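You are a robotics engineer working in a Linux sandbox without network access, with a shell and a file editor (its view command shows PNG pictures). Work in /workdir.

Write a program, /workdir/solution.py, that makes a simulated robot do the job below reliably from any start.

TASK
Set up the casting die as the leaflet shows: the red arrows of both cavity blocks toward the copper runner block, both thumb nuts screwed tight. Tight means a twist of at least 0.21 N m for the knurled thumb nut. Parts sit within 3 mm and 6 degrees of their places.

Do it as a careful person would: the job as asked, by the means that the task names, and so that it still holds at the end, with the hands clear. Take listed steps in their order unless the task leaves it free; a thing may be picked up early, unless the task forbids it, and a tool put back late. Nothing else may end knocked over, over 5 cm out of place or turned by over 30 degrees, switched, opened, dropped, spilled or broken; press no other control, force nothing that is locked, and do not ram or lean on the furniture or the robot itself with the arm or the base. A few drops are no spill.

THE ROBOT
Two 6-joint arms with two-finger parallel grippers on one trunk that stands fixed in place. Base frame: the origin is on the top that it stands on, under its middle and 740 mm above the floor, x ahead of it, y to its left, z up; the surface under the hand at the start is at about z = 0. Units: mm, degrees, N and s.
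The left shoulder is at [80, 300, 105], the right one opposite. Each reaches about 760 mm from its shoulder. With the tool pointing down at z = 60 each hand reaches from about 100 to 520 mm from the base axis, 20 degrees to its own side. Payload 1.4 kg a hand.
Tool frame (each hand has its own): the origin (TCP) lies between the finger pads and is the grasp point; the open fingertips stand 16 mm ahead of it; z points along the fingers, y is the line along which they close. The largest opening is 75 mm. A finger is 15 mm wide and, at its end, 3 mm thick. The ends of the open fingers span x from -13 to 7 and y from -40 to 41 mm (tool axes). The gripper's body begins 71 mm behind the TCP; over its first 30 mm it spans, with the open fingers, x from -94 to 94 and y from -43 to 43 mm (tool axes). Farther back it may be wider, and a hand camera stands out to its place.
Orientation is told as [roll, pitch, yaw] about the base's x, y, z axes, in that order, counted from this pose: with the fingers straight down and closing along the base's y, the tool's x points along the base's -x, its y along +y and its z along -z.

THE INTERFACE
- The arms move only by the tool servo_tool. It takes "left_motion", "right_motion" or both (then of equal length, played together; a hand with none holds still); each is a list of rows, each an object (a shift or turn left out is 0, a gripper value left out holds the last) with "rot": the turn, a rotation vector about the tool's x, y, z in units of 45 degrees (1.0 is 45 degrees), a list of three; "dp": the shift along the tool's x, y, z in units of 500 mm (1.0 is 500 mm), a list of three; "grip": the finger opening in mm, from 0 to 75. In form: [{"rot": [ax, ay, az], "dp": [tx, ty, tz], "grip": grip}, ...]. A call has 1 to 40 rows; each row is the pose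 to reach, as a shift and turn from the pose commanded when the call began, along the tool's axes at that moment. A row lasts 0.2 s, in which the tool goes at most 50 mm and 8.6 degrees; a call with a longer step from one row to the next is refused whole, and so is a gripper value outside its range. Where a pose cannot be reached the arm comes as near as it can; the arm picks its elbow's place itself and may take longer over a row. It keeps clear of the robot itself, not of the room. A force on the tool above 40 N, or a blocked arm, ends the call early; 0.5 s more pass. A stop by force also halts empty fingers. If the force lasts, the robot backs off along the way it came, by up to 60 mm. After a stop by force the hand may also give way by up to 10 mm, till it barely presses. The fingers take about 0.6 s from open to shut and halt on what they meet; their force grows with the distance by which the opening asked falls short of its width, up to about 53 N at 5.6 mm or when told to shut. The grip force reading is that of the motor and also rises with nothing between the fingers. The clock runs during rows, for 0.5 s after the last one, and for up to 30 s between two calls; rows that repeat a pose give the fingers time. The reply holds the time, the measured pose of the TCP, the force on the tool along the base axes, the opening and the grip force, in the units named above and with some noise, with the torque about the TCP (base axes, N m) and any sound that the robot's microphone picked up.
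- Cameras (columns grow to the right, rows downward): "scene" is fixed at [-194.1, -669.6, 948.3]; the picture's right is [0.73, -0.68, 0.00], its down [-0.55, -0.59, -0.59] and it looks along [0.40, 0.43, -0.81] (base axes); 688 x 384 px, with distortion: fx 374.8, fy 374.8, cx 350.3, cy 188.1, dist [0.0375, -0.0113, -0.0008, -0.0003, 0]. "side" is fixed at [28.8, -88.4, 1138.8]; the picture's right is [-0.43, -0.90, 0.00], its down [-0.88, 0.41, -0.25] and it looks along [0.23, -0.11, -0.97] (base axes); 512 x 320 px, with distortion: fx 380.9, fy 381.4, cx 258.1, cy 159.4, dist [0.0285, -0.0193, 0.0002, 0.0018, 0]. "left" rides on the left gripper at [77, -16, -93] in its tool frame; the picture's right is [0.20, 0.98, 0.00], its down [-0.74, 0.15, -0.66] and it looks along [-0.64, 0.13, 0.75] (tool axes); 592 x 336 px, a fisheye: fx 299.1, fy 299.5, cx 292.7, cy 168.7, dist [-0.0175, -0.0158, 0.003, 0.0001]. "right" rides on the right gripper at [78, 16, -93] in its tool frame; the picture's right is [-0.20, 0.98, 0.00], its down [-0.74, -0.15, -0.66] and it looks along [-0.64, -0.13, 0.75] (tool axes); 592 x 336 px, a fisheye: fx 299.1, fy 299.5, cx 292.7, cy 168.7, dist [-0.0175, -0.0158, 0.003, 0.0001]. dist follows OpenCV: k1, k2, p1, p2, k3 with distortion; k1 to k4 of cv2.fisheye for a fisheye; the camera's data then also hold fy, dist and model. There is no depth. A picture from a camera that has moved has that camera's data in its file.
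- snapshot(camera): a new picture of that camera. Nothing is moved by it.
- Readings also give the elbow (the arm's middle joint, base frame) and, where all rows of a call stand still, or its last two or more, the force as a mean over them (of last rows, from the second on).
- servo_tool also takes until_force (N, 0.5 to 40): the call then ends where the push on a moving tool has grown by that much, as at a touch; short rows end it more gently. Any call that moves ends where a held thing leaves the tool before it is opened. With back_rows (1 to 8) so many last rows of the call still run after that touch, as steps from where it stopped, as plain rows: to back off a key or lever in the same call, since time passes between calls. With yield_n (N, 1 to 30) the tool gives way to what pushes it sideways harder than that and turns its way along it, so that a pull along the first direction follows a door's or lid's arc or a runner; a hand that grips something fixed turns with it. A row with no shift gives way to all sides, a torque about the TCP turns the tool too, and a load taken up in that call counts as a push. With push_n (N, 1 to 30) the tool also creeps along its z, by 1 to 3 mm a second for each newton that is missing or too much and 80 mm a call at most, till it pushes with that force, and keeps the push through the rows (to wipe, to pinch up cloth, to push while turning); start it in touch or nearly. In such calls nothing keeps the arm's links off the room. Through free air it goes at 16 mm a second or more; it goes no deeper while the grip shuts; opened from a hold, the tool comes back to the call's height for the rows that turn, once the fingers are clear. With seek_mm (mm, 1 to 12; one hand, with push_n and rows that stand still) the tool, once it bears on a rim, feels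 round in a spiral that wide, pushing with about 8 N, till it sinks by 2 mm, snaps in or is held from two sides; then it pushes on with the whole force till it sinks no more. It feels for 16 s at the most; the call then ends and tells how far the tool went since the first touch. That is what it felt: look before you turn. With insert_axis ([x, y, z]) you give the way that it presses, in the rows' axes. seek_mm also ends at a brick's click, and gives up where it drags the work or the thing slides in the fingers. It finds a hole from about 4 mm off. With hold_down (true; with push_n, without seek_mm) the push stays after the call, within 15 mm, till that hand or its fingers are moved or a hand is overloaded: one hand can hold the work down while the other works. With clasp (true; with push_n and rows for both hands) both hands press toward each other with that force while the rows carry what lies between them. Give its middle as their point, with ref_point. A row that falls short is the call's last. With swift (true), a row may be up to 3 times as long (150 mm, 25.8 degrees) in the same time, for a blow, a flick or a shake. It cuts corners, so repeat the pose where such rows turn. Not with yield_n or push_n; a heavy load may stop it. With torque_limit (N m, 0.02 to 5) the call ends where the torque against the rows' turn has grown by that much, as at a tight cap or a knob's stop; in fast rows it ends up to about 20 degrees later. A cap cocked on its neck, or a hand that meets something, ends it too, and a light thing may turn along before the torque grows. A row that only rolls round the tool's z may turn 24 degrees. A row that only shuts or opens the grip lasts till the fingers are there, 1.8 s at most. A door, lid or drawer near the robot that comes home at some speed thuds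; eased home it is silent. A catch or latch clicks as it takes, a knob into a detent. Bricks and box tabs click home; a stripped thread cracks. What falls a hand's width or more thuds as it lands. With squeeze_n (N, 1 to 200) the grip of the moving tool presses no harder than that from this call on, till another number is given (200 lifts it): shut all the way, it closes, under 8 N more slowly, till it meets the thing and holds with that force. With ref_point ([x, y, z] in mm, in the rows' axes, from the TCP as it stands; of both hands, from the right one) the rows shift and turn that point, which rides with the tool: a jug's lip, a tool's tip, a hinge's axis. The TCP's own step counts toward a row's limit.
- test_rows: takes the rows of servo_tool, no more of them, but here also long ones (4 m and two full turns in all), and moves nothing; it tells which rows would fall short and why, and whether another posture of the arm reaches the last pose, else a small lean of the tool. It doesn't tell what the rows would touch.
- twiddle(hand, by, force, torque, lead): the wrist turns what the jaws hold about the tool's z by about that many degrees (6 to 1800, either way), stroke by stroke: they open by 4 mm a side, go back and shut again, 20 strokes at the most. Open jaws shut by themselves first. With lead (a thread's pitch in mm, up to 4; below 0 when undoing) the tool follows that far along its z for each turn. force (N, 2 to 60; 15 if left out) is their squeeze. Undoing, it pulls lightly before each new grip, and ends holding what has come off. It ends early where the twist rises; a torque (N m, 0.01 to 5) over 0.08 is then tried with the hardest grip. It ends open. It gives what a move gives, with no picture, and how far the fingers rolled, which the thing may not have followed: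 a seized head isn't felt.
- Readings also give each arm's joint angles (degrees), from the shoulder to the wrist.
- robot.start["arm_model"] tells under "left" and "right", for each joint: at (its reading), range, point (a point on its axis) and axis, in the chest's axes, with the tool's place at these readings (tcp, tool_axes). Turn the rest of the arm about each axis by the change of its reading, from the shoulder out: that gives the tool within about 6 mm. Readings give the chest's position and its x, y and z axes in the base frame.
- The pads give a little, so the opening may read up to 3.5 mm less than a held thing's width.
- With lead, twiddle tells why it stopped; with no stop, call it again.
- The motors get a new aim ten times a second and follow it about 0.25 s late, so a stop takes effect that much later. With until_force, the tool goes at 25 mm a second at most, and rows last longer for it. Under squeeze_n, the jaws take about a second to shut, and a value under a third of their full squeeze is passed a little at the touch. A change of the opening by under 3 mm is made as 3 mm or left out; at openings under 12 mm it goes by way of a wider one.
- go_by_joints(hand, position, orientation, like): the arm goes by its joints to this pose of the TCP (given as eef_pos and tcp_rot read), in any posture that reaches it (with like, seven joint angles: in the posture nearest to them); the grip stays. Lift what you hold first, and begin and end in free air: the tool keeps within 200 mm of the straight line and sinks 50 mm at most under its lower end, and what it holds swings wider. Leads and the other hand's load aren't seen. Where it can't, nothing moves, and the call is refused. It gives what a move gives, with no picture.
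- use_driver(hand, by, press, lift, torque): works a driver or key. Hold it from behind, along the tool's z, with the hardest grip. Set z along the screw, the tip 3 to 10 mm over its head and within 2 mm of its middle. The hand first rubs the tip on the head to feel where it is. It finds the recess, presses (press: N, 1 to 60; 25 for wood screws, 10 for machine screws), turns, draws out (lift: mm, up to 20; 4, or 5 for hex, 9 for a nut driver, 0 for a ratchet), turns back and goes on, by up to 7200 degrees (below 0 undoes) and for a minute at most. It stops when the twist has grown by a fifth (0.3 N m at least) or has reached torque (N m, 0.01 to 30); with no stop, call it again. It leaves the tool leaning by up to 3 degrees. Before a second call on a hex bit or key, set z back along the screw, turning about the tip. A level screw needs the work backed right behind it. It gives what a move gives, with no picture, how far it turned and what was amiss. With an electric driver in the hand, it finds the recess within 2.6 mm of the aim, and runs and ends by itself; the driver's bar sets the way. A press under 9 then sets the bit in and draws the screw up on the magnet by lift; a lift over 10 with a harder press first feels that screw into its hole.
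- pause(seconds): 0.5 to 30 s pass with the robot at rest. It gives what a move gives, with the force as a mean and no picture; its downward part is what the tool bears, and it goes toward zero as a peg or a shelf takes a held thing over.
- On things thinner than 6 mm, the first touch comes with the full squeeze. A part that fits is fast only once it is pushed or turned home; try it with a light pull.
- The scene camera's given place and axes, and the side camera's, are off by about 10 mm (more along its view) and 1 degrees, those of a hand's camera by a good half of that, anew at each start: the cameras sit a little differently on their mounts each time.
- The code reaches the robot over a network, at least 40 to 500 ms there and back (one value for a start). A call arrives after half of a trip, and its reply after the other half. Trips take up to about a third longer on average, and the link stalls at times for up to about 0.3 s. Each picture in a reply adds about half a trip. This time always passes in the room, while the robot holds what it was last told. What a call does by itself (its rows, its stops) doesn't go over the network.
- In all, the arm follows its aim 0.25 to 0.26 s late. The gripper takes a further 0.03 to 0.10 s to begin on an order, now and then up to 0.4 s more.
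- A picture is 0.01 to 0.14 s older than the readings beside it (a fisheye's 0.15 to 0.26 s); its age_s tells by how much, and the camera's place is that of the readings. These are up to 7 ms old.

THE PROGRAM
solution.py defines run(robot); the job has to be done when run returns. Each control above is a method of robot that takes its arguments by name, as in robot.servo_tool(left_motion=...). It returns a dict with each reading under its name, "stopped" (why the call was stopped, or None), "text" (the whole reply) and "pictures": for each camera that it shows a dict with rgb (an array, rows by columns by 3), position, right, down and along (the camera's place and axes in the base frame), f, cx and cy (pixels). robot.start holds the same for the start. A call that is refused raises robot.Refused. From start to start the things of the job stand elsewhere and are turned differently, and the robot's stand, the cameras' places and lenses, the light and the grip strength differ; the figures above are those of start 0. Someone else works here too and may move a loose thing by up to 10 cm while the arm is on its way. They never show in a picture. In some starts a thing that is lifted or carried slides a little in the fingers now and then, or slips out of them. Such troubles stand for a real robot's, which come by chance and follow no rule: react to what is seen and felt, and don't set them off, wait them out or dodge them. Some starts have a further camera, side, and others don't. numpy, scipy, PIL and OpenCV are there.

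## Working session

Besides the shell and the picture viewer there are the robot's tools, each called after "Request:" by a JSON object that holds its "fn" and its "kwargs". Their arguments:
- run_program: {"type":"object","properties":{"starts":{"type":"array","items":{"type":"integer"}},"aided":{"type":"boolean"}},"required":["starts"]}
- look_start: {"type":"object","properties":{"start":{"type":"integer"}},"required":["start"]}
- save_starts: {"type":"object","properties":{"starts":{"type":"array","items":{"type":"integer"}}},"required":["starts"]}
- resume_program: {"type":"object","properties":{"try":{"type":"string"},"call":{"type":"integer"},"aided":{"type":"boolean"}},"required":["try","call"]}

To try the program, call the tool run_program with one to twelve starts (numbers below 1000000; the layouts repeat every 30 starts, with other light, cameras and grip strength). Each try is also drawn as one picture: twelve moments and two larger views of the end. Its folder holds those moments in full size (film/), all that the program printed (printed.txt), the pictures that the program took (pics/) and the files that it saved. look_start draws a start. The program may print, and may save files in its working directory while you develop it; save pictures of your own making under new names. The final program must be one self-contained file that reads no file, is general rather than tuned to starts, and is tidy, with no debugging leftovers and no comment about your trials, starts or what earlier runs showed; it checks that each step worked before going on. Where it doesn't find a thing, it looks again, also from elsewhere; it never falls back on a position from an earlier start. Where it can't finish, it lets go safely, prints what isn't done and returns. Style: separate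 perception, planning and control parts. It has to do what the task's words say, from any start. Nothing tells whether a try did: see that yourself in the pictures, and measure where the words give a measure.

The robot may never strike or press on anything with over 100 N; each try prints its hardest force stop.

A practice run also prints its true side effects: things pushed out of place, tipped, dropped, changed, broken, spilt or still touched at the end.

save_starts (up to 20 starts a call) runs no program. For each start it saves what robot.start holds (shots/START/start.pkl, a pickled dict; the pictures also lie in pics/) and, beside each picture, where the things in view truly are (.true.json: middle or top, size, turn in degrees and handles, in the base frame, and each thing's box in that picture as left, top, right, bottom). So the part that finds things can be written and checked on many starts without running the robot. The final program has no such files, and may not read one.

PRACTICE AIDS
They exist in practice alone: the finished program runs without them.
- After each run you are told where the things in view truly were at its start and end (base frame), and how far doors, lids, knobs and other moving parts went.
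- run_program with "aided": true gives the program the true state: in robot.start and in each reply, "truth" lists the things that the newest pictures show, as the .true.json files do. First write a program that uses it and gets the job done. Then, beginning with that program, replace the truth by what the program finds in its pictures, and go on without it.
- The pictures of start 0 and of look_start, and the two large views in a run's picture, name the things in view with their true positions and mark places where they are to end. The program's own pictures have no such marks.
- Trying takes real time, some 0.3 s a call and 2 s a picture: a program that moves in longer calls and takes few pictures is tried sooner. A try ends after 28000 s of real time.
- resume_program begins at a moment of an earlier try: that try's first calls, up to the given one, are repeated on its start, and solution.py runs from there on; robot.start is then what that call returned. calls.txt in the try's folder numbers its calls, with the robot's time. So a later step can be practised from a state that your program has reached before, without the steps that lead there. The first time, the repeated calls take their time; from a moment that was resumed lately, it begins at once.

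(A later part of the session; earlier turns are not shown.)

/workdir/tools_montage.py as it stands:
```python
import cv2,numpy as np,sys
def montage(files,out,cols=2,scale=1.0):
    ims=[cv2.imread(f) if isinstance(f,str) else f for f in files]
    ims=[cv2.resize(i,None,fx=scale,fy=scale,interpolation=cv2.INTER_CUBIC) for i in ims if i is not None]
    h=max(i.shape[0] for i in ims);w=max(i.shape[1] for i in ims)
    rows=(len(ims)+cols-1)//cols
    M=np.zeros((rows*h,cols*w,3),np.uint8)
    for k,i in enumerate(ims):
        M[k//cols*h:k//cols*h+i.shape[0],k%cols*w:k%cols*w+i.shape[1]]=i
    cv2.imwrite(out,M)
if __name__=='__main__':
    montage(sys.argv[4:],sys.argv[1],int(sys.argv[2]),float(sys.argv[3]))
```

Request:
{"fn": "run_program", "kwargs": {"starts": [1012,1013,1014,1015,1016,1017,1018,1019,1020,1021,1022,1023]}}

```text
start 1012: the program ran to its end; ended at 3314 s after 2735 calls; force stops 0; side effects: none; picture: runs/052_start1012/film.png
truly, at the start (base frame, mm): copper runner block middle [408.0, 357.0, 19.0], turned 37.0 degrees; cavity block middle [408.0, 510.0, 10.0], turned -82.0 degrees; slot core middle [309.0, 471.0, 10.0], turned -12.0 degrees; cover block middle [106.0, 92.0, 6.0], turned -17.0 degrees; thick washer middle [228.0, 414.0, 6.0], turned -133.0 degrees; cavity block middle [458.0, -131.0, 10.0], turned -40.0 degrees; slot core middle [540.0, -165.0, 10.0], turned -166.0 degrees; cover block middle [203.0, -75.0, 6.0], turned 72.0 degrees; thick washer middle [325.0, -356.0, 6.0], turned 63.0 degrees; guide pillar middle [253.0, -281.0, 35.0], turned -84.0 degrees; guide pillar middle [302.0, -276.0, 35.0], turned -84.0 degrees; clamp plate middle [435.0, 146.0, 6.0], turned -92.0 degrees; sprue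 bush middle [165.0, -211.0, 12.0], turned 69.0 degrees; pouring cone middle [336.0, -178.0, 18.0], turned 48.0 degrees; knurled thumb nut middle [530.0, 470.0, 7.0], turned -166.0 degrees; knurled thumb nut middle [361.0, -45.0, 7.0], turned 43.0 degrees
truly, at the end (base frame, mm): copper runner block middle [285.0, 140.0, 29.0], turned 90.0 degrees; cavity block middle [285.0, 189.0, 26.0], turned -90.0 degrees; slot core middle [285.0, 189.0, 38.0], turned -90.0 degrees; cover block middle [285.0, 189.0, 42.0], turned -90.0 degrees; thick washer middle [285.0, 237.0, 66.0], turned 136.0 degrees; cavity block middle [285.0, 91.0, 26.0], turned 90.0 degrees; slot core middle [285.0, 90.0, 38.0], turned -90.0 degrees; cover block middle [285.0, 91.0, 42.0], turned 90.0 degrees; thick washer middle [285.0, 43.0, 66.0], turned 17.0 degrees; guide pillar middle [285.0, 20.0, 37.0], turned -1.0 degrees; guide pillar middle [285.0, 260.0, 37.0], turned 165.0 degrees; clamp plate middle [284.0, 139.0, 54.0], turned -90.0 degrees; sprue bush middle [284.0, 139.0, 60.0], turned -155.0 degrees; pouring cone middle [284.0, 138.0, 82.0], turned 18.0 degrees; knurled thumb nut middle [285.0, 237.0, 79.0], turned -19.0 degrees; knurled thumb nut middle [285.0, 43.0, 79.0], turned 148.0 degrees
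The die is set up; the nuts took 0.40 and 0.40 N m.

start 1013: the program ran to its end; ended at 3371 s after 3413 calls; force stops 0; side effects: none; picture: runs/052_start1013/film.png
truly, at the start (base frame, mm): copper runner block middle [355.0, 391.0, 19.0], turned 2.0 degrees; cavity block middle [209.0, 206.0, 10.0], turned -115.0 degrees; slot core middle [-18.0, 93.0, 10.0], turned 107.0 degrees; cover block middle [339.0, 273.0, 6.0], turned 64.0 degrees; thick washer middle [129.0, 265.0, 6.0], turned 17.0 degrees; cavity block middle [121.0, -60.0, 10.0], turned 146.0 degrees; slot core middle [367.0, -239.0, 10.0], turned 136.0 degrees; cover block middle [-34.0, -363.0, 6.0], turned 97.0 degrees; thick washer middle [524.0, -247.0, 6.0], turned 25.0 degrees; guide pillar middle [250.0, -428.0, 35.0], turned -94.0 degrees; guide pillar middle [300.0, -431.0, 35.0], turned -94.0 degrees; clamp plate middle [366.0, -3.0, 6.0], turned -102.0 degrees; sprue bush middle [146.0, -224.0, 12.0], turned 11.0 degrees; pouring cone middle [345.0, -332.0, 18.0], turned -85.0 degrees; knurled thumb nut middle [157.0, 73.0, 7.0], turned -91.0 degrees; knurled thumb nut middle [90.0, -143.0, 7.0], turned 160.0 degrees
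truly, at the end (base frame, mm): copper runner block middle [235.0, -10.0, 29.0], turned -90.0 degrees; cavity block middle [235.0, 40.0, 26.0], turned -90.0 degrees; slot core middle [235.0, 40.0, 38.0], turned 90.0 degrees; cover block middle [235.0, 40.0, 42.0], turned -90.0 degrees; thick washer middle [235.0, 87.0, 66.0], turned -132.0 degrees; cavity block middle [235.0, -60.0, 26.0], turned 90.0 degrees; slot core middle [236.0, -59.0, 38.0], turned -90.0 degrees; cover block middle [236.0, -59.0, 42.0], turned -90.0 degrees; thick washer middle [235.0, -107.0, 66.0], turned -121.0 degrees; guide pillar middle [235.0, -130.0, 37.0], turned -149.0 degrees; guide pillar middle [234.0, 110.0, 37.0], turned -31.0 degrees; clamp plate middle [234.0, -10.0, 54.0], turned -90.0 degrees; sprue bush middle [234.0, -10.0, 60.0], turned 177.0 degrees; pouring cone middle [233.0, -10.0, 82.0], turned -24.0 degrees; knurled thumb nut middle [235.0, -107.0, 79.0], turned 110.0 degrees; knurled thumb nut middle [235.0, 87.0, 79.0], turned 91.0 degrees
Trouble: the cavity block isn't where it was
Trouble: the right hand doesn't get to the thick washer
Trouble: the left arm fell short of a pose
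Trouble: the left hand doesn't get to the thumb nut
Trouble: the left hand doesn't get to the thumb nut
Trouble: the left hand doesn't get to the thumb nut
Trouble: the left hand doesn't get to the thumb nut
Trouble: the left hand doesn't get to the thumb nut
Trouble: the left arm fell short of a pose
The die is set up; the nuts took 0.44 and 0.42 N m.

start 1014: the program ran to its end; ended at 2682 s after 2014 calls; force stops 0; side effects: none; picture: runs/052_start1014/film.png
truly, at the start (base frame, mm): copper runner block middle [427.0, 219.0, 19.0], turned 81.0 degrees; cavity block middle [160.0, 8.0, 10.0], turned 12.0 degrees; slot core middle [314.0, 166.0, 10.0], turned 4.0 degrees; cover block middle [519.0, 251.0, 6.0], turned -150.0 degrees; thick washer middle [212.0, 317.0, 6.0], turned 114.0 degrees; cavity block middle [407.0, -275.0, 10.0], turned 4.0 degrees; slot core middle [368.0, -132.0, 10.0], turned 47.0 degrees; cover block middle [394.0, -449.0, 6.0], turned 55.0 degrees; thick washer middle [153.0, -195.0, 6.0], turned 135.0 degrees; guide pillar middle [146.0, -525.0, 35.0], turned -53.0 degrees; guide pillar middle [186.0, -495.0, 35.0], turned -53.0 degrees; clamp plate middle [452.0, -49.0, 6.0], turned 93.0 degrees; sprue bush middle [196.0, -347.0, 12.0], turned 1.0 degrees; pouring cone middle [406.0, -376.0, 18.0], turned -87.0 degrees; knurled thumb nut middle [218.0, 114.0, 7.0], turned -35.0 degrees; knurled thumb nut middle [43.0, -131.0, 7.0], turned 144.0 degrees
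truly, at the end (base frame, mm): copper runner block middle [285.0, -60.0, 29.0], turned 90.0 degrees; cavity block middle [285.0, -11.0, 26.0], turned -90.0 degrees; slot core middle [285.0, -11.0, 38.0], turned -90.0 degrees; cover block middle [285.0, -10.0, 42.0], turned 90.0 degrees; thick washer middle [285.0, 38.0, 66.0], turned -170.0 degrees; cavity block middle [285.0, -109.0, 26.0], turned 90.0 degrees; slot core middle [284.0, -110.0, 38.0], turned 90.0 degrees; cover block middle [284.0, -110.0, 42.0], turned 90.0 degrees; thick washer middle [285.0, -158.0, 66.0], turned -16.0 degrees; guide pillar middle [285.0, 60.0, 37.0], turned 102.0 degrees; guide pillar middle [285.0, -180.0, 37.0], turned -77.0 degrees; clamp plate middle [284.0, -60.0, 54.0], turned 90.0 degrees; sprue bush middle [284.0, -61.0, 60.0], turned 148.0 degrees; pouring cone middle [284.0, -61.0, 82.0], turned -133.0 degrees; knurled thumb nut middle [285.0, -157.0, 79.0], turned -173.0 degrees; knurled thumb nut middle [285.0, 37.0, 79.0], turned -18.0 degrees
Trouble: the copper runner block slipped out of the hand
Trouble: the cover block isn't where it was
The die is set up; the nuts took 0.46 and 0.36 N m.

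start 1015: the program ran to its end; ended at 2957 s after 2603 calls; force stops 0; side effects: none; picture: runs/052_start1015/film.png
truly, at the start (base frame, mm): copper runner block middle [431.0, 443.0, 19.0], turned 172.0 degrees; cavity block middle [140.0, 476.0, 10.0], turned 173.0 degrees; slot core middle [200.0, 629.0, 10.0], turned -102.0 degrees; cover block middle [342.0, 529.0, 6.0], turned -145.0 degrees; thick washer middle [447.0, 581.0, 6.0], turned 156.0 degrees; cavity block middle [131.0, 78.0, 10.0], turned 137.0 degrees; slot core middle [253.0, 113.0, 10.0], turned 60.0 degrees; cover block middle [20.0, -139.0, 6.0], turned 1.0 degrees; thick washer middle [367.0, 75.0, 6.0], turned 70.0 degrees; guide pillar middle [272.0, -150.0, 35.0], turned -89.0 degrees; guide pillar middle [322.0, -149.0, 35.0], turned -89.0 degrees; clamp plate middle [395.0, 253.0, 6.0], turned 86.0 degrees; sprue bush middle [292.0, -60.0, 12.0], turned 47.0 degrees; pouring cone middle [416.0, 205.0, 30.0], turned -75.0 degrees; knurled thumb nut middle [245.0, 537.0, 7.0], turned -33.0 degrees; knurled thumb nut middle [370.0, 14.0, 7.0], turned -152.0 degrees
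truly, at the end (base frame, mm): copper runner block middle [235.0, 290.0, 29.0], turned 90.0 degrees; cavity block middle [235.0, 339.0, 26.0], turned -90.0 degrees; slot core middle [235.0, 339.0, 38.0], turned -90.0 degrees; cover block middle [234.0, 240.0, 42.0], turned 90.0 degrees; thick washer middle [235.0, 387.0, 66.0], turned 91.0 degrees; cavity block middle [235.0, 240.0, 26.0], turned 90.0 degrees; slot core middle [234.0, 240.0, 38.0], turned 90.0 degrees; cover block middle [235.0, 339.0, 42.0], turned 90.0 degrees; thick washer middle [235.0, 193.0, 66.0], turned 28.0 degrees; guide pillar middle [235.0, 410.0, 37.0], turned -165.0 degrees; guide pillar middle [235.0, 170.0, 37.0], turned -90.0 degrees; clamp plate middle [235.0, 289.0, 54.0], turned 90.0 degrees; sprue bush middle [235.0, 289.0, 60.0], turned 15.0 degrees; pouring cone middle [235.0, 289.0, 82.0], turned -60.0 degrees; knurled thumb nut middle [235.0, 387.0, 79.0], turned -101.0 degrees; knurled thumb nut middle [235.0, 193.0, 79.0], turned 114.0 degrees
Trouble: the left arm fell short of a pose
Trouble: the left arm would meet the robot itself
Trouble: the thick washer isn't where it was
The die is set up; the nuts took 0.33 and 0.32 N m.

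start 1016: the program ran to its end; ended at 2328 s after 1556 calls; force stops 0; side effects: none; picture: runs/052_start1016/film.png
truly, at the start (base frame, mm): copper runner block middle [406.0, 249.0, 19.0], turned 58.0 degrees; cavity block middle [46.0, 126.0, 10.0], turned -143.0 degrees; slot core middle [512.0, 320.0, 10.0], turned 121.0 degrees; cover block middle [258.0, 159.0, 6.0], turned 117.0 degrees; thick washer middle [260.0, 319.0, 6.0], turned -3.0 degrees; cavity block middle [238.0, -244.0, 10.0], turned 15.0 degrees; slot core middle [342.0, -314.0, 10.0], turned -176.0 degrees; cover block middle [116.0, -47.0, 6.0], turned 146.0 degrees; thick washer middle [380.0, -520.0, 6.0], turned 45.0 degrees; guide pillar middle [271.0, -458.0, 35.0], turned -90.0 degrees; guide pillar middle [321.0, -457.0, 35.0], turned -90.0 degrees; clamp plate middle [411.0, -90.0, 6.0], turned 78.0 degrees; sprue bush middle [233.0, -547.0, 12.0], turned 80.0 degrees; pouring cone middle [323.0, -378.0, 18.0], turned -38.0 degrees; knurled thumb nut middle [145.0, 92.0, 7.0], turned -55.0 degrees; knurled thumb nut middle [160.0, -141.0, 7.0], turned 67.0 degrees
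truly, at the end (base frame, mm): copper runner block middle [285.0, -60.0, 29.0], turned 90.0 degrees; cavity block middle [285.0, -11.0, 26.0], turned -90.0 degrees; cover block middle [285.0, -11.0, 42.0], turned 90.0 degrees; thick washer middle [285.0, 37.0, 66.0], turned -91.0 degrees; cavity block middle [285.0, -109.0, 26.0], turned 90.0 degrees; cover block middle [284.0, -109.0, 42.0], turned 90.0 degrees; thick washer middle [286.0, -157.0, 66.0], turned -165.0 degrees; guide pillar middle [285.0, -180.0, 37.0], turned -75.0 degrees; guide pillar middle [285.0, 60.0, 37.0], turned 30.0 degrees; clamp plate middle [284.0, -61.0, 54.0], turned 90.0 degrees; sprue bush middle [284.0, -60.0, 60.0], turned -147.0 degrees; pouring cone middle [284.0, -60.0, 82.0], turned 82.0 degrees; knurled thumb nut middle [285.0, 37.0, 79.0], turned -1.0 degrees; knurled thumb nut middle [285.0, -157.0, 79.0], turned 29.0 degrees; wooden pin stand middle [356.0, -457.0, 11.0], turned -90.0 degrees; die bolster middle [285.0, -60.0, 45.0], turned -90.0 degrees
The die is set up; the nuts took 0.57 and 0.47 N m.

start 1017: the program ran to its end; ended at 3273 s after 2345 calls; force stops 0; side effects: none; picture: runs/052_start1017/film.png
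truly, at the start (base frame, mm): copper runner block middle [279.0, 397.0, 19.0], turned -141.0 degrees; cavity block middle [101.0, 144.0, 10.0], turned -78.0 degrees; slot core middle [374.0, 418.0, 10.0], turned -77.0 degrees; cover block middle [308.0, 236.0, 6.0], turned -97.0 degrees; thick washer middle [514.0, 417.0, 6.0], turned -114.0 degrees; cavity block middle [336.0, -289.0, 10.0], turned -160.0 degrees; slot core middle [192.0, -105.0, 10.0], turned 162.0 degrees; cover block middle [111.0, -146.0, 6.0], turned 87.0 degrees; thick washer middle [353.0, -447.0, 6.0], turned -171.0 degrees; guide pillar middle [252.0, -374.0, 35.0], turned -89.0 degrees; guide pillar middle [302.0, -372.0, 35.0], turned -89.0 degrees; clamp plate middle [385.0, 25.0, 6.0], turned 95.0 degrees; sprue bush middle [251.0, -214.0, 12.0], turned -39.0 degrees; pouring cone middle [342.0, -206.0, 18.0], turned -111.0 degrees; knurled thumb nut middle [405.0, 314.0, 7.0], turned -73.0 degrees; knurled thumb nut middle [496.0, -188.0, 7.0], turned 6.0 degrees
truly, at the end (base frame, mm): copper runner block middle [285.0, 40.0, 29.0], turned -90.0 degrees; cavity block middle [285.0, 89.0, 26.0], turned -90.0 degrees; slot core middle [285.0, 90.0, 38.0], turned -90.0 degrees; cover block middle [285.0, 90.0, 42.0], turned 90.0 degrees; thick washer middle [285.0, 137.0, 66.0], turned -85.0 degrees; cavity block middle [285.0, -9.0, 26.0], turned 90.0 degrees; slot core middle [284.0, -9.0, 38.0], turned -90.0 degrees; cover block middle [284.0, -8.0, 42.0], turned 90.0 degrees; thick washer middle [285.0, -57.0, 66.0], turned -169.0 degrees; guide pillar middle [285.0, -80.0, 37.0], turned -149.0 degrees; clamp plate middle [284.0, 41.0, 54.0], turned 90.0 degrees; sprue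 bush middle [284.0, 40.0, 60.0], turned 113.0 degrees; pouring cone middle [284.0, 40.0, 82.0], turned 150.0 degrees; knurled thumb nut middle [285.0, 137.0, 79.0], turned 154.0 degrees; knurled thumb nut middle [285.0, -57.0, 79.0], turned 71.0 degrees; wooden pin stand middle [337.0, -372.0, 11.0], turned -88.0 degrees
Trouble: the pouring cone isn't where it was
The die is set up; the nuts took 0.47 and 0.33 N m.

start 1018: the program ran to its end; ended at 3420 s after 3431 calls; force stops 0; side effects: none; picture: runs/052_start1018/film.png
truly, at the start (base frame, mm): copper runner block middle [250.0, 698.0, 19.0], turned -156.0 degrees; cavity block middle [190.0, 259.0, 10.0], turned 83.0 degrees; slot core middle [443.0, 501.0, 10.0], turned 108.0 degrees; cover block middle [237.0, 456.0, 6.0], turned -13.0 degrees; thick washer middle [226.0, 569.0, 6.0], turned -154.0 degrees; cavity block middle [140.0, 10.0, 10.0], turned -111.0 degrees; slot core middle [212.0, -203.0, 10.0], turned -64.0 degrees; cover block middle [494.0, -1.0, 6.0], turned -25.0 degrees; thick washer middle [131.0, 217.0, 6.0], turned -123.0 degrees; guide pillar middle [310.0, -168.0, 35.0], turned -90.0 degrees; guide pillar middle [360.0, -167.0, 35.0], turned -90.0 degrees; clamp plate middle [417.0, 296.0, 6.0], turned -93.0 degrees; sprue bush middle [367.0, 8.0, 12.0], turned 28.0 degrees; pouring cone middle [370.0, 97.0, 18.0], turned -105.0 degrees; knurled thumb nut middle [409.0, 566.0, 7.0], turned -145.0 degrees; knurled thumb nut middle [428.0, -96.0, 7.0], turned 101.0 degrees
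truly, at the end (base frame, mm): copper runner block middle [285.0, 240.0, 29.0], turned 90.0 degrees; cavity block middle [285.0, 290.0, 26.0], turned -90.0 degrees; slot core middle [285.0, 191.0, 38.0], turned 90.0 degrees; cover block middle [284.0, 191.0, 42.0], turned -90.0 degrees; thick washer middle [285.0, 143.0, 66.0], turned 74.0 degrees; cavity block middle [285.0, 191.0, 26.0], turned 90.0 degrees; slot core middle [285.0, 290.0, 38.0], turned 90.0 degrees; cover block middle [285.0, 290.0, 42.0], turned -90.0 degrees; thick washer middle [285.0, 337.0, 66.0], turned 42.0 degrees; guide pillar middle [285.0, 120.0, 37.0], turned 34.0 degrees; guide pillar middle [285.0, 360.0, 37.0], turned 166.0 degrees; clamp plate middle [284.0, 239.0, 54.0], turned 90.0 degrees; sprue bush middle [284.0, 239.0, 60.0], turned 163.0 degrees; pouring cone middle [284.0, 240.0, 82.0], turned -62.0 degrees; knurled thumb nut middle [285.0, 337.0, 79.0], turned -79.0 degrees; knurled thumb nut middle [285.0, 143.0, 79.0], turned -4.0 degrees
Trouble: the slot core slipped out of the hand
The die is set up; the nuts took 0.39 and 0.49 N m.

start 1019: the program ran to its end; ended at 3814 s after 3190 calls; force stops 0; side effects: none; picture: runs/052_start1019/film.png
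truly, at the start (base frame, mm): copper runner block middle [263.0, 404.0, 19.0], turned -119.0 degrees; cavity block middle [179.0, 219.0, 10.0], turned -88.0 degrees; slot core middle [434.0, 390.0, 10.0], turned -55.0 degrees; cover block middle [392.0, 539.0, 6.0], turned -20.0 degrees; thick washer middle [370.0, 392.0, 6.0], turned -104.0 degrees; cavity block middle [112.0, 72.0, 10.0], turned -40.0 degrees; slot core middle [114.0, -160.0, 10.0], turned 13.0 degrees; cover block middle [395.0, -52.0, 6.0], turned 157.0 degrees; thick washer middle [134.0, -6.0, 6.0], turned -48.0 degrees; guide pillar middle [271.0, -325.0, 35.0], turned -68.0 degrees; guide pillar middle [318.0, -307.0, 35.0], turned -68.0 degrees; clamp plate middle [403.0, 190.0, 6.0], turned 84.0 degrees; sprue bush middle [372.0, -193.0, 12.0], turned 96.0 degrees; pouring cone middle [408.0, 128.0, 30.0], turned 145.0 degrees; knurled thumb nut middle [278.0, 525.0, 7.0], turned -145.0 degrees; knurled thumb nut middle [485.0, -172.0, 7.0], turned 78.0 degrees
truly, at the end (base frame, mm): copper runner block middle [285.0, 140.0, 29.0], turned -90.0 degrees; cavity block middle [285.0, 90.0, 26.0], turned 90.0 degrees; slot core middle [285.0, 190.0, 38.0], turned -90.0 degrees; cover block middle [285.0, 190.0, 42.0], turned -90.0 degrees; thick washer middle [285.0, 237.0, 66.0], turned -166.0 degrees; cavity block middle [285.0, 189.0, 26.0], turned -90.0 degrees; cover block middle [284.0, 91.0, 42.0], turned 89.0 degrees; guide pillar middle [285.0, 20.0, 37.0], turned -120.0 degrees; clamp plate middle [284.0, 140.0, 54.0], turned 90.0 degrees; sprue bush middle [285.0, 140.0, 60.0], turned 160.0 degrees; pouring cone middle [285.0, 140.0, 82.0], turned 160.0 degrees; knurled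 thumb nut middle [285.0, 237.0, 79.0], turned 77.0 degrees; knurled thumb nut middle [285.0, 43.0, 79.0], turned 114.0 degrees; wooden pin stand middle [351.0, -294.0, 11.0], turned -68.0 degrees; die bolster middle [285.0, 140.0, 45.0], turned -90.0 degrees; safety goggles middle [610.0, -460.0, 37.0], turned -105.0 degrees
Trouble: the sprue bush slipped out of the hand
Trouble: the sprue bush slipped out of the hand
Trouble: the thumb nut slipped out of the hand
Trouble: the left arm fell short of a pose
Trouble: the left arm fell short of a pose
The die is set up; the nuts took 0.34 and 0.46 N m.

start 1020: the program ran to its end; ended at 2851 s after 2585 calls; force stops 0; side effects: none; picture: runs/052_start1020/film.png
truly, at the start (base frame, mm): copper runner block middle [453.0, 148.0, 19.0], turned -128.0 degrees; cavity block middle [116.0, 35.0, 10.0], turned -134.0 degrees; slot core middle [176.0, -165.0, 10.0], turned 108.0 degrees; cover block middle [289.0, 75.0, 6.0], turned -130.0 degrees; thick washer middle [132.0, 109.0, 6.0], turned -5.0 degrees; cavity block middle [335.0, -363.0, 10.0], turned -98.0 degrees; slot core middle [179.0, -675.0, 10.0], turned 140.0 degrees; cover block middle [181.0, -315.0, 6.0], turned -87.0 degrees; thick washer middle [227.0, -579.0, 6.0], turned 31.0 degrees; guide pillar middle [125.0, -462.0, 35.0], turned -89.0 degrees; guide pillar middle [174.0, -462.0, 35.0], turned -89.0 degrees; clamp plate middle [435.0, -146.0, 6.0], turned -87.0 degrees; sprue bush middle [484.0, -377.0, 12.0], turned -4.0 degrees; pouring cone middle [387.0, -278.0, 18.0], turned 3.0 degrees; knurled thumb nut middle [122.0, -53.0, 7.0], turned 122.0 degrees; knurled thumb nut middle [293.0, -552.0, 7.0],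 turned -122.0 degrees
truly, at the end (base frame, mm): copper runner block middle [285.0, -160.0, 29.0], turned 90.0 degrees; cavity block middle [285.0, -111.0, 26.0], turned -90.0 degrees; slot core middle [285.0, -209.0, 38.0], turned 90.0 degrees; cover block middle [285.0, -112.0, 42.0], turned -90.0 degrees; thick washer middle [285.0, -63.0, 66.0], turned -94.0 degrees; cavity block middle [285.0, -210.0, 26.0], turned 90.0 degrees; slot core middle [285.0, -111.0, 38.0], turned -90.0 degrees; cover block middle [284.0, -209.0, 42.0], turned 90.0 degrees; thick washer middle [284.0, -257.0, 66.0], turned 151.0 degrees; guide pillar middle [285.0, -280.0, 37.0], turned -89.0 degrees; guide pillar middle [285.0, -40.0, 37.0], turned 30.0 degrees; clamp plate middle [284.0, -159.0, 54.0], turned -90.0 degrees; sprue bush middle [284.0, -160.0, 60.0], turned 131.0 degrees; pouring cone middle [284.0, -160.0, 82.0], turned 34.0 degrees; knurled thumb nut middle [285.0, -257.0, 79.0], turned 128.0 degrees; knurled thumb nut middle [285.0, -63.0, 79.0], turned -48.0 degrees
The die is set up; the nuts took 0.55 and 0.45 N m.

start 1021: the program ran to its end; ended at 2663 s after 1625 calls; force stops 0; side effects: none; picture: runs/052_start1021/film.png
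truly, at the start (base frame, mm): copper runner block middle [484.0, 273.0, 19.0], turned 47.0 degrees; cavity block middle [136.0, 31.0, 10.0], turned 99.0 degrees; slot core middle [241.0, 356.0, 10.0], turned -88.0 degrees; cover block middle [133.0, -86.0, 6.0], turned -136.0 degrees; thick washer middle [289.0, 301.0, 6.0], turned 78.0 degrees; cavity block middle [274.0, -348.0, 10.0], turned -77.0 degrees; slot core middle [454.0, -184.0, 10.0], turned -73.0 degrees; cover block middle [152.0, -213.0, 6.0], turned 54.0 degrees; thick washer middle [378.0, -294.0, 6.0], turned -66.0 degrees; guide pillar middle [265.0, -440.0, 35.0], turned -114.0 degrees; guide pillar middle [311.0, -460.0, 35.0], turned -114.0 degrees; clamp plate middle [422.0, 65.0, 6.0], turned 81.0 degrees; sprue bush middle [367.0, -144.0, 12.0], turned 50.0 degrees; pouring cone middle [451.0, -330.0, 18.0], turned 121.0 degrees; knurled thumb nut middle [191.0, 121.0, 7.0], turned -100.0 degrees; knurled thumb nut middle [151.0, -487.0, 7.0], turned 11.0 degrees
truly, at the end (base frame, mm): copper runner block middle [285.0, -60.0, 29.0], turned 90.0 degrees; cavity block middle [285.0, -109.0, 26.0], turned 90.0 degrees; slot core middle [285.0, -10.0, 38.0], turned -90.0 degrees; cover block middle [284.0, -10.0, 42.0], turned -90.0 degrees; thick washer middle [286.0, 37.0, 66.0], turned -31.0 degrees; cavity block middle [285.0, -10.0, 26.0], turned -90.0 degrees; slot core middle [284.0, -110.0, 38.0], turned 90.0 degrees; cover block middle [284.0, -110.0, 42.0], turned -90.0 degrees; thick washer middle [285.0, -156.0, 66.0], turned -6.0 degrees; guide pillar middle [285.0, -180.0, 37.0], turned -150.0 degrees; clamp plate middle [285.0, -60.0, 54.0], turned 90.0 degrees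; sprue bush middle [285.0, -60.0, 60.0], turned 80.0 degrees; pouring cone middle [285.0, -60.0, 82.0], turned -179.0 degrees; knurled thumb nut middle [285.0, 37.0, 79.0], turned -56.0 degrees; knurled thumb nut middle [285.0, -157.0, 79.0], turned 84.0 degrees; wooden pin stand middle [343.0, -474.0, 11.0], turned -114.0 degrees
The die is set up; the nuts took 0.57 and 0.33 N m.

start 1022: the program ran to its end; ended at 2965 s after 2618 calls; force stops 0; side effects: none; picture: runs/052_start1022/film.png
truly, at the start (base frame, mm): copper runner block middle [504.0, 234.0, 19.0], turned 27.0 degrees; cavity block middle [284.0, 311.0, 10.0], turned -145.0 degrees; slot core middle [273.0, 43.0, 10.0], turned -86.0 degrees; cover block middle [94.0, -143.0, 6.0], turned -32.0 degrees; thick washer middle [227.0, 155.0, 6.0], turned 12.0 degrees; cavity block middle [322.0, -389.0, 10.0], turned -95.0 degrees; slot core middle [473.0, -343.0, 10.0], turned 92.0 degrees; cover block middle [435.0, -472.0, 6.0], turned -61.0 degrees; thick washer middle [370.0, -167.0, 6.0], turned -124.0 degrees; guide pillar middle [165.0, -594.0, 35.0], turned -64.0 degrees; guide pillar middle [210.0, -572.0, 35.0], turned -64.0 degrees; clamp plate middle [460.0, -124.0, 6.0], turned -90.0 degrees; sprue bush middle [494.0, -445.0, 12.0], turned -123.0 degrees; pouring cone middle [163.0, -428.0, 18.0], turned 131.0 degrees; knurled thumb nut middle [377.0, 128.0, 7.0], turned -141.0 degrees; knurled thumb nut middle [207.0, -213.0, 7.0], turned 171.0 degrees
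truly, at the end (base frame, mm): copper runner block middle [285.0, -160.0, 29.0], turned -90.0 degrees; cavity block middle [285.0, -110.0, 26.0], turned -90.0 degrees; slot core middle [285.0, -110.0, 38.0], turned -90.0 degrees; cover block middle [285.0, -209.0, 42.0], turned 90.0 degrees; thick washer middle [285.0, -63.0, 66.0], turned 119.0 degrees; cavity block middle [285.0, -209.0, 26.0], turned 90.0 degrees; cover block middle [285.0, -110.0, 42.0], turned 90.0 degrees; thick washer middle [285.0, -257.0, 66.0], turned -163.0 degrees; guide pillar middle [285.0, -280.0, 37.0], turned -75.0 degrees; guide pillar middle [285.0, -40.0, 37.0], turned 101.0 degrees; clamp plate middle [284.0, -159.0, 54.0], turned 90.0 degrees; sprue bush middle [284.0, -159.0, 60.0], turned -105.0 degrees; pouring cone middle [283.0, -160.0, 82.0], turned -30.0 degrees; knurled thumb nut middle [285.0, -63.0, 79.0], turned -49.0 degrees; knurled thumb nut middle [285.0, -257.0, 79.0], turned 105.0 degrees; wooden pin stand middle [241.0, -557.0, 11.0], turned -64.0 degrees
Trouble: the cover block slipped out of the hand
Trouble: the right arm fell short of a pose
Trouble: the clamp plate slipped out of the hand
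The die is set up; the nuts took 0.39 and 0.42 N m.

start 1023: the program ran to its end; ended at 3304 s after 2606 calls; force stops 0; side effects: none; picture: runs/052_start1023/film.png
truly, at the start (base frame, mm): copper runner block middle [229.0, 85.0, 19.0], turned -97.0 degrees; cavity block middle [334.0, 72.0, 10.0], turned -138.0 degrees; slot core middle [530.0, 162.0, 10.0], turned -121.0 degrees; cover block middle [92.0, -125.0, 6.0], turned 41.0 degrees; thick washer middle [416.0, 24.0, 6.0], turned -97.0 degrees; cavity block middle [250.0, -441.0, 10.0], turned 172.0 degrees; slot core middle [251.0, -697.0, 10.0], turned -87.0 degrees; cover block middle [183.0, -237.0, 6.0], turned -110.0 degrees; thick washer middle [328.0, -406.0, 6.0], turned 5.0 degrees; guide pillar middle [128.0, -566.0, 35.0], turned -107.0 degrees; guide pillar middle [175.0, -581.0, 35.0], turned -107.0 degrees; clamp plate middle [464.0, -191.0, 6.0], turned -88.0 degrees; sprue bush middle [230.0, -653.0, 14.0], turned -17.0 degrees; pouring cone middle [189.0, -538.0, 19.0], turned 144.0 degrees; knurled thumb nut middle [198.0, 7.0, 7.0], turned 73.0 degrees; knurled thumb nut middle [368.0, -544.0, 7.0], turned 139.0 degrees
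truly, at the end (base frame, mm): copper runner block middle [285.0, -160.0, 29.0], turned 90.0 degrees; cavity block middle [285.0, -111.0, 26.0], turned -90.0 degrees; slot core middle [285.0, -111.0, 38.0], turned 90.0 degrees; cover block middle [285.0, -209.0, 42.0], turned 90.0 degrees; thick washer middle [285.0, -257.0, 66.0], turned 65.0 degrees; cavity block middle [285.0, -209.0, 26.0], turned 90.0 degrees; slot core middle [285.0, -209.0, 38.0], turned 90.0 degrees; cover block middle [285.0, -110.0, 42.0], turned -90.0 degrees; thick washer middle [285.0, -63.0, 66.0], turned 94.0 degrees; guide pillar middle [285.0, -40.0, 37.0], turned 77.0 degrees; guide pillar middle [285.0, -280.0, 37.0], turned -90.0 degrees; clamp plate middle [284.0, -159.0, 54.0], turned -90.0 degrees; sprue bush middle [285.0, -159.0, 60.0], turned 128.0 degrees; pouring cone middle [285.0, -160.0, 82.0], turned -84.0 degrees; knurled thumb nut middle [285.0, -63.0, 79.0], turned 40.0 degrees; knurled thumb nut middle [285.0, -257.0, 79.0], turned -159.0 degrees
The die is set up; the nuts took 0.32 and 0.49 N m.
```

```bash
cd /workdir && cat t94.py && for s in 1016 1017 1019 1021 1022; do echo $s $(ls runs/052_start$s/pics | grep -c png) $(ls runs/052_start$s/pics | grep png | sort -n | tail -2) ; ls runs/052_start$s/film | tr '\n' ' ' | cut -c1-300; echo; done; tail -5 runs/052_start1019/calls.txt | cut -c1-200
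```

```text
import sys,glob,cv2,os
from tools_montage import montage
run,a,b=sys.argv[1],int(sys.argv[2]),int(sys.argv[3]);cols=int(sys.argv[4]) if len(sys.argv)>4 else 6;sc=float(sys.argv[5]) if len(sys.argv)>5 else .55
fs=sorted((int(os.path.basename(f).split('_')[0]),f) for f in glob.glob(f'runs/{run}/pics/*.png'))
ims=[]
for n,f in fs:
    if a<=n<=b:
        im=cv2.resize(cv2.imread(f),None,fx=sc,fy=sc,interpolation=cv2.INTER_AREA if sc<1 else cv2.INTER_CUBIC);cv2.putText(im,os.path.basename(f)[:-4],(3,15),0,.55,(0,255,0),2);ims.append(im[...,::-1])
print(len(ims));montage([i[...,::-1] for i in ims],'v/f.png',cols,1)
1016 193 1606_left.png 1615_left.png
00_0s.png 01_59s.png 02_105s.png 03_222s.png 04_358s.png 05_553s.png 06_771s.png 07_1060s.png 08_1311s.png 09_1622s.png 10_1900s.png 11_2328s.png 

1017 213 2405_left.png 2411_left.png
00_0s.png 01_56s.png 02_156s.png 03_280s.png 04_439s.png 05_840s.png 06_1044s.png 07_1432s.png 08_1774s.png 09_2192s.png 10_2992s.png 11_3273s.png 

1019 288 3248_left.png 3256_left.png
00_0s.png 01_84s.png 02_170s.png 03_345s.png 04_670s.png 05_1021s.png 06_1263s.png 07_1735s.png 08_2371s.png 09_3072s.png 10_3407s.png 11_3814s.png 

1021 198 1677_left.png 1687_left.png
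00_0s.png 01_65s.png 02_129s.png 03_246s.png 04_387s.png 05_599s.png 06_964s.png 07_1201s.png 08_1483s.png 09_1832s.png 10_2261s.png 11_2663s.png 

1022 231 2679_right.png 2683_right.png
00_0s.png 01_55s.png 02_121s.png 03_285s.png 04_447s.png 05_681s.png 06_944s.png 07_1170s.png 08_1446s.png 09_1988s.png 10_2458s.png 11_2965s.png 

3186 3805.1 s servo_tool
3187 3806.4 s servo_tool
3188 3806.6 s test_rows
3189 3811.3 s servo_tool
3190 3814.4 s servo_tool
```

View /workdir/runs/052_start1019/film.png

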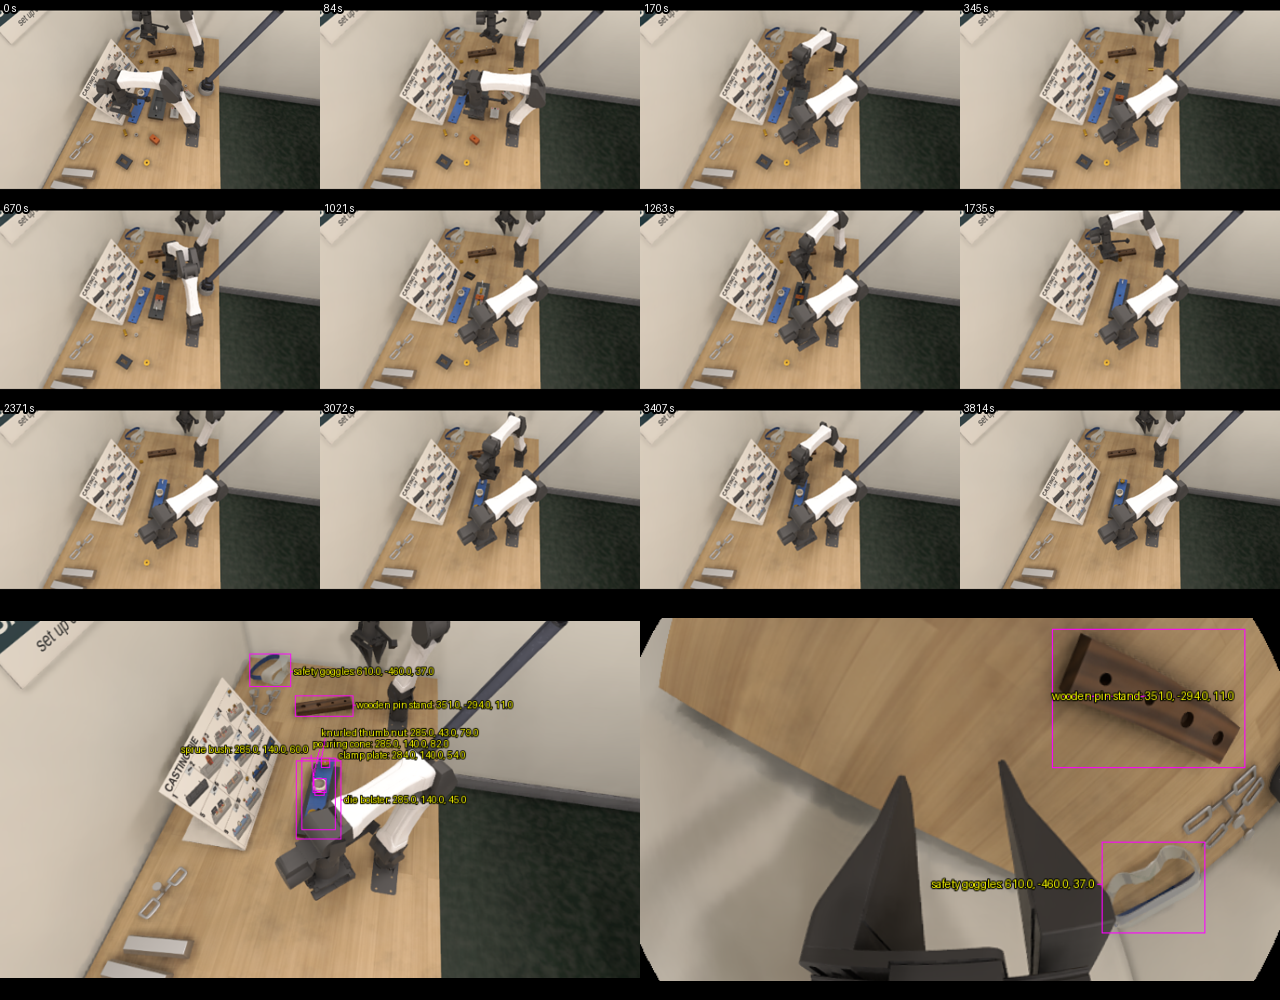

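```bash
cd /workdir && cat > t99.py <<'E'
import sys,glob,cv2,os,numpy as np
from tools_montage import montage
ims=[]
for run in sys.argv[1:]:
    fs=sorted((int(os.path.basename(f).split('_')[0]),f) for f in glob.glob(f'runs/{run}/pics/*.png') if 'left' in f or 'right' in f)
    blue=[];cop=[]
    for n,f in fs:
        im=cv2.imread(f).astype(int);b,g,r=im[...,0],im[...,1],im[...,2]
        blue.append(((b>r*1.5)&(b>g*1.2)&(b>50))[120:260,200:400].mean())
    blue=np.array(blue);k=next(i for i in range(len(fs)//3,len(fs)) if blue[i:i+3].min()>.2)
    for i in (k-12,k-7,k-5,len(fs)-8,len(fs)-4,len(fs)-1):
        im=cv2.resize(cv2.imread(fs[i][1]),None,fx=.55,fy=.55,interpolation=cv2.INTER_AREA);cv2.putText(im,run[-4:]+' '+str(fs[i][0]),(3,15),0,.5,(0,255,0),2);ims.append(im)
montage(ims,'v/f.png',6,1)
E
python3 t99.py 052_start1016 052_start1017 052_start1019 052_start1021 052_start1022
```

```text
(no output)
```

View /workdir/v/f.png

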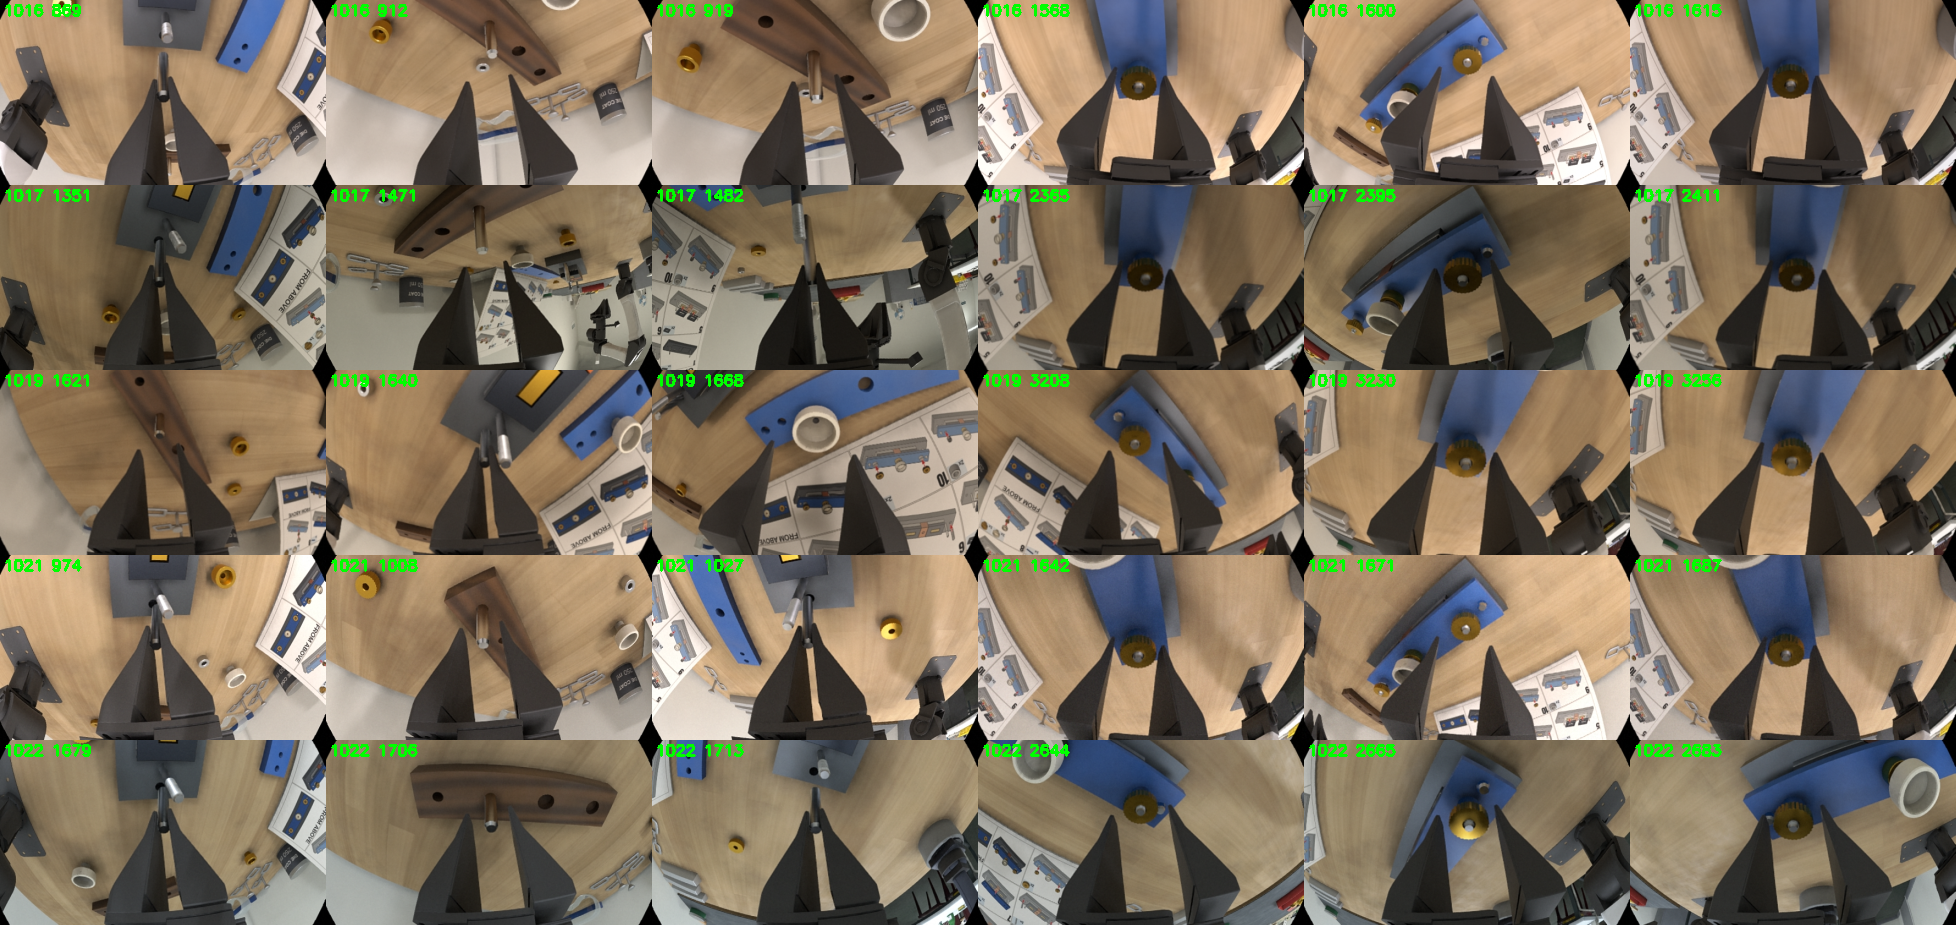

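```bash
cd /workdir && cat > t99.py <<'E'
import sys,glob,cv2,os,numpy as np
from tools_montage import montage
ims=[]
for a in sys.argv[1:]:
    run,end=a.split(':')
    fs=sorted((int(os.path.basename(f).split('_')[0]),f) for f in glob.glob(f'runs/{run}/pics/*.png') if 'left' in f or 'right' in f)
    fs=[x for x in fs if x[0]<int(end)][-36::3]
    for n,f in fs:
        im=cv2.resize(cv2.imread(f),None,fx=.5,fy=.5,interpolation=cv2.INTER_AREA);cv2.putText(im,run[-4:]+' '+str(n),(3,15),0,.5,(0,255,0),2);ims.append(im)
montage(ims,'v/f.png',6,1)
E
python3 t99.py 052_start1016:880 052_start1019:1600 052_start1022:1670
```

```text
(no output)
```

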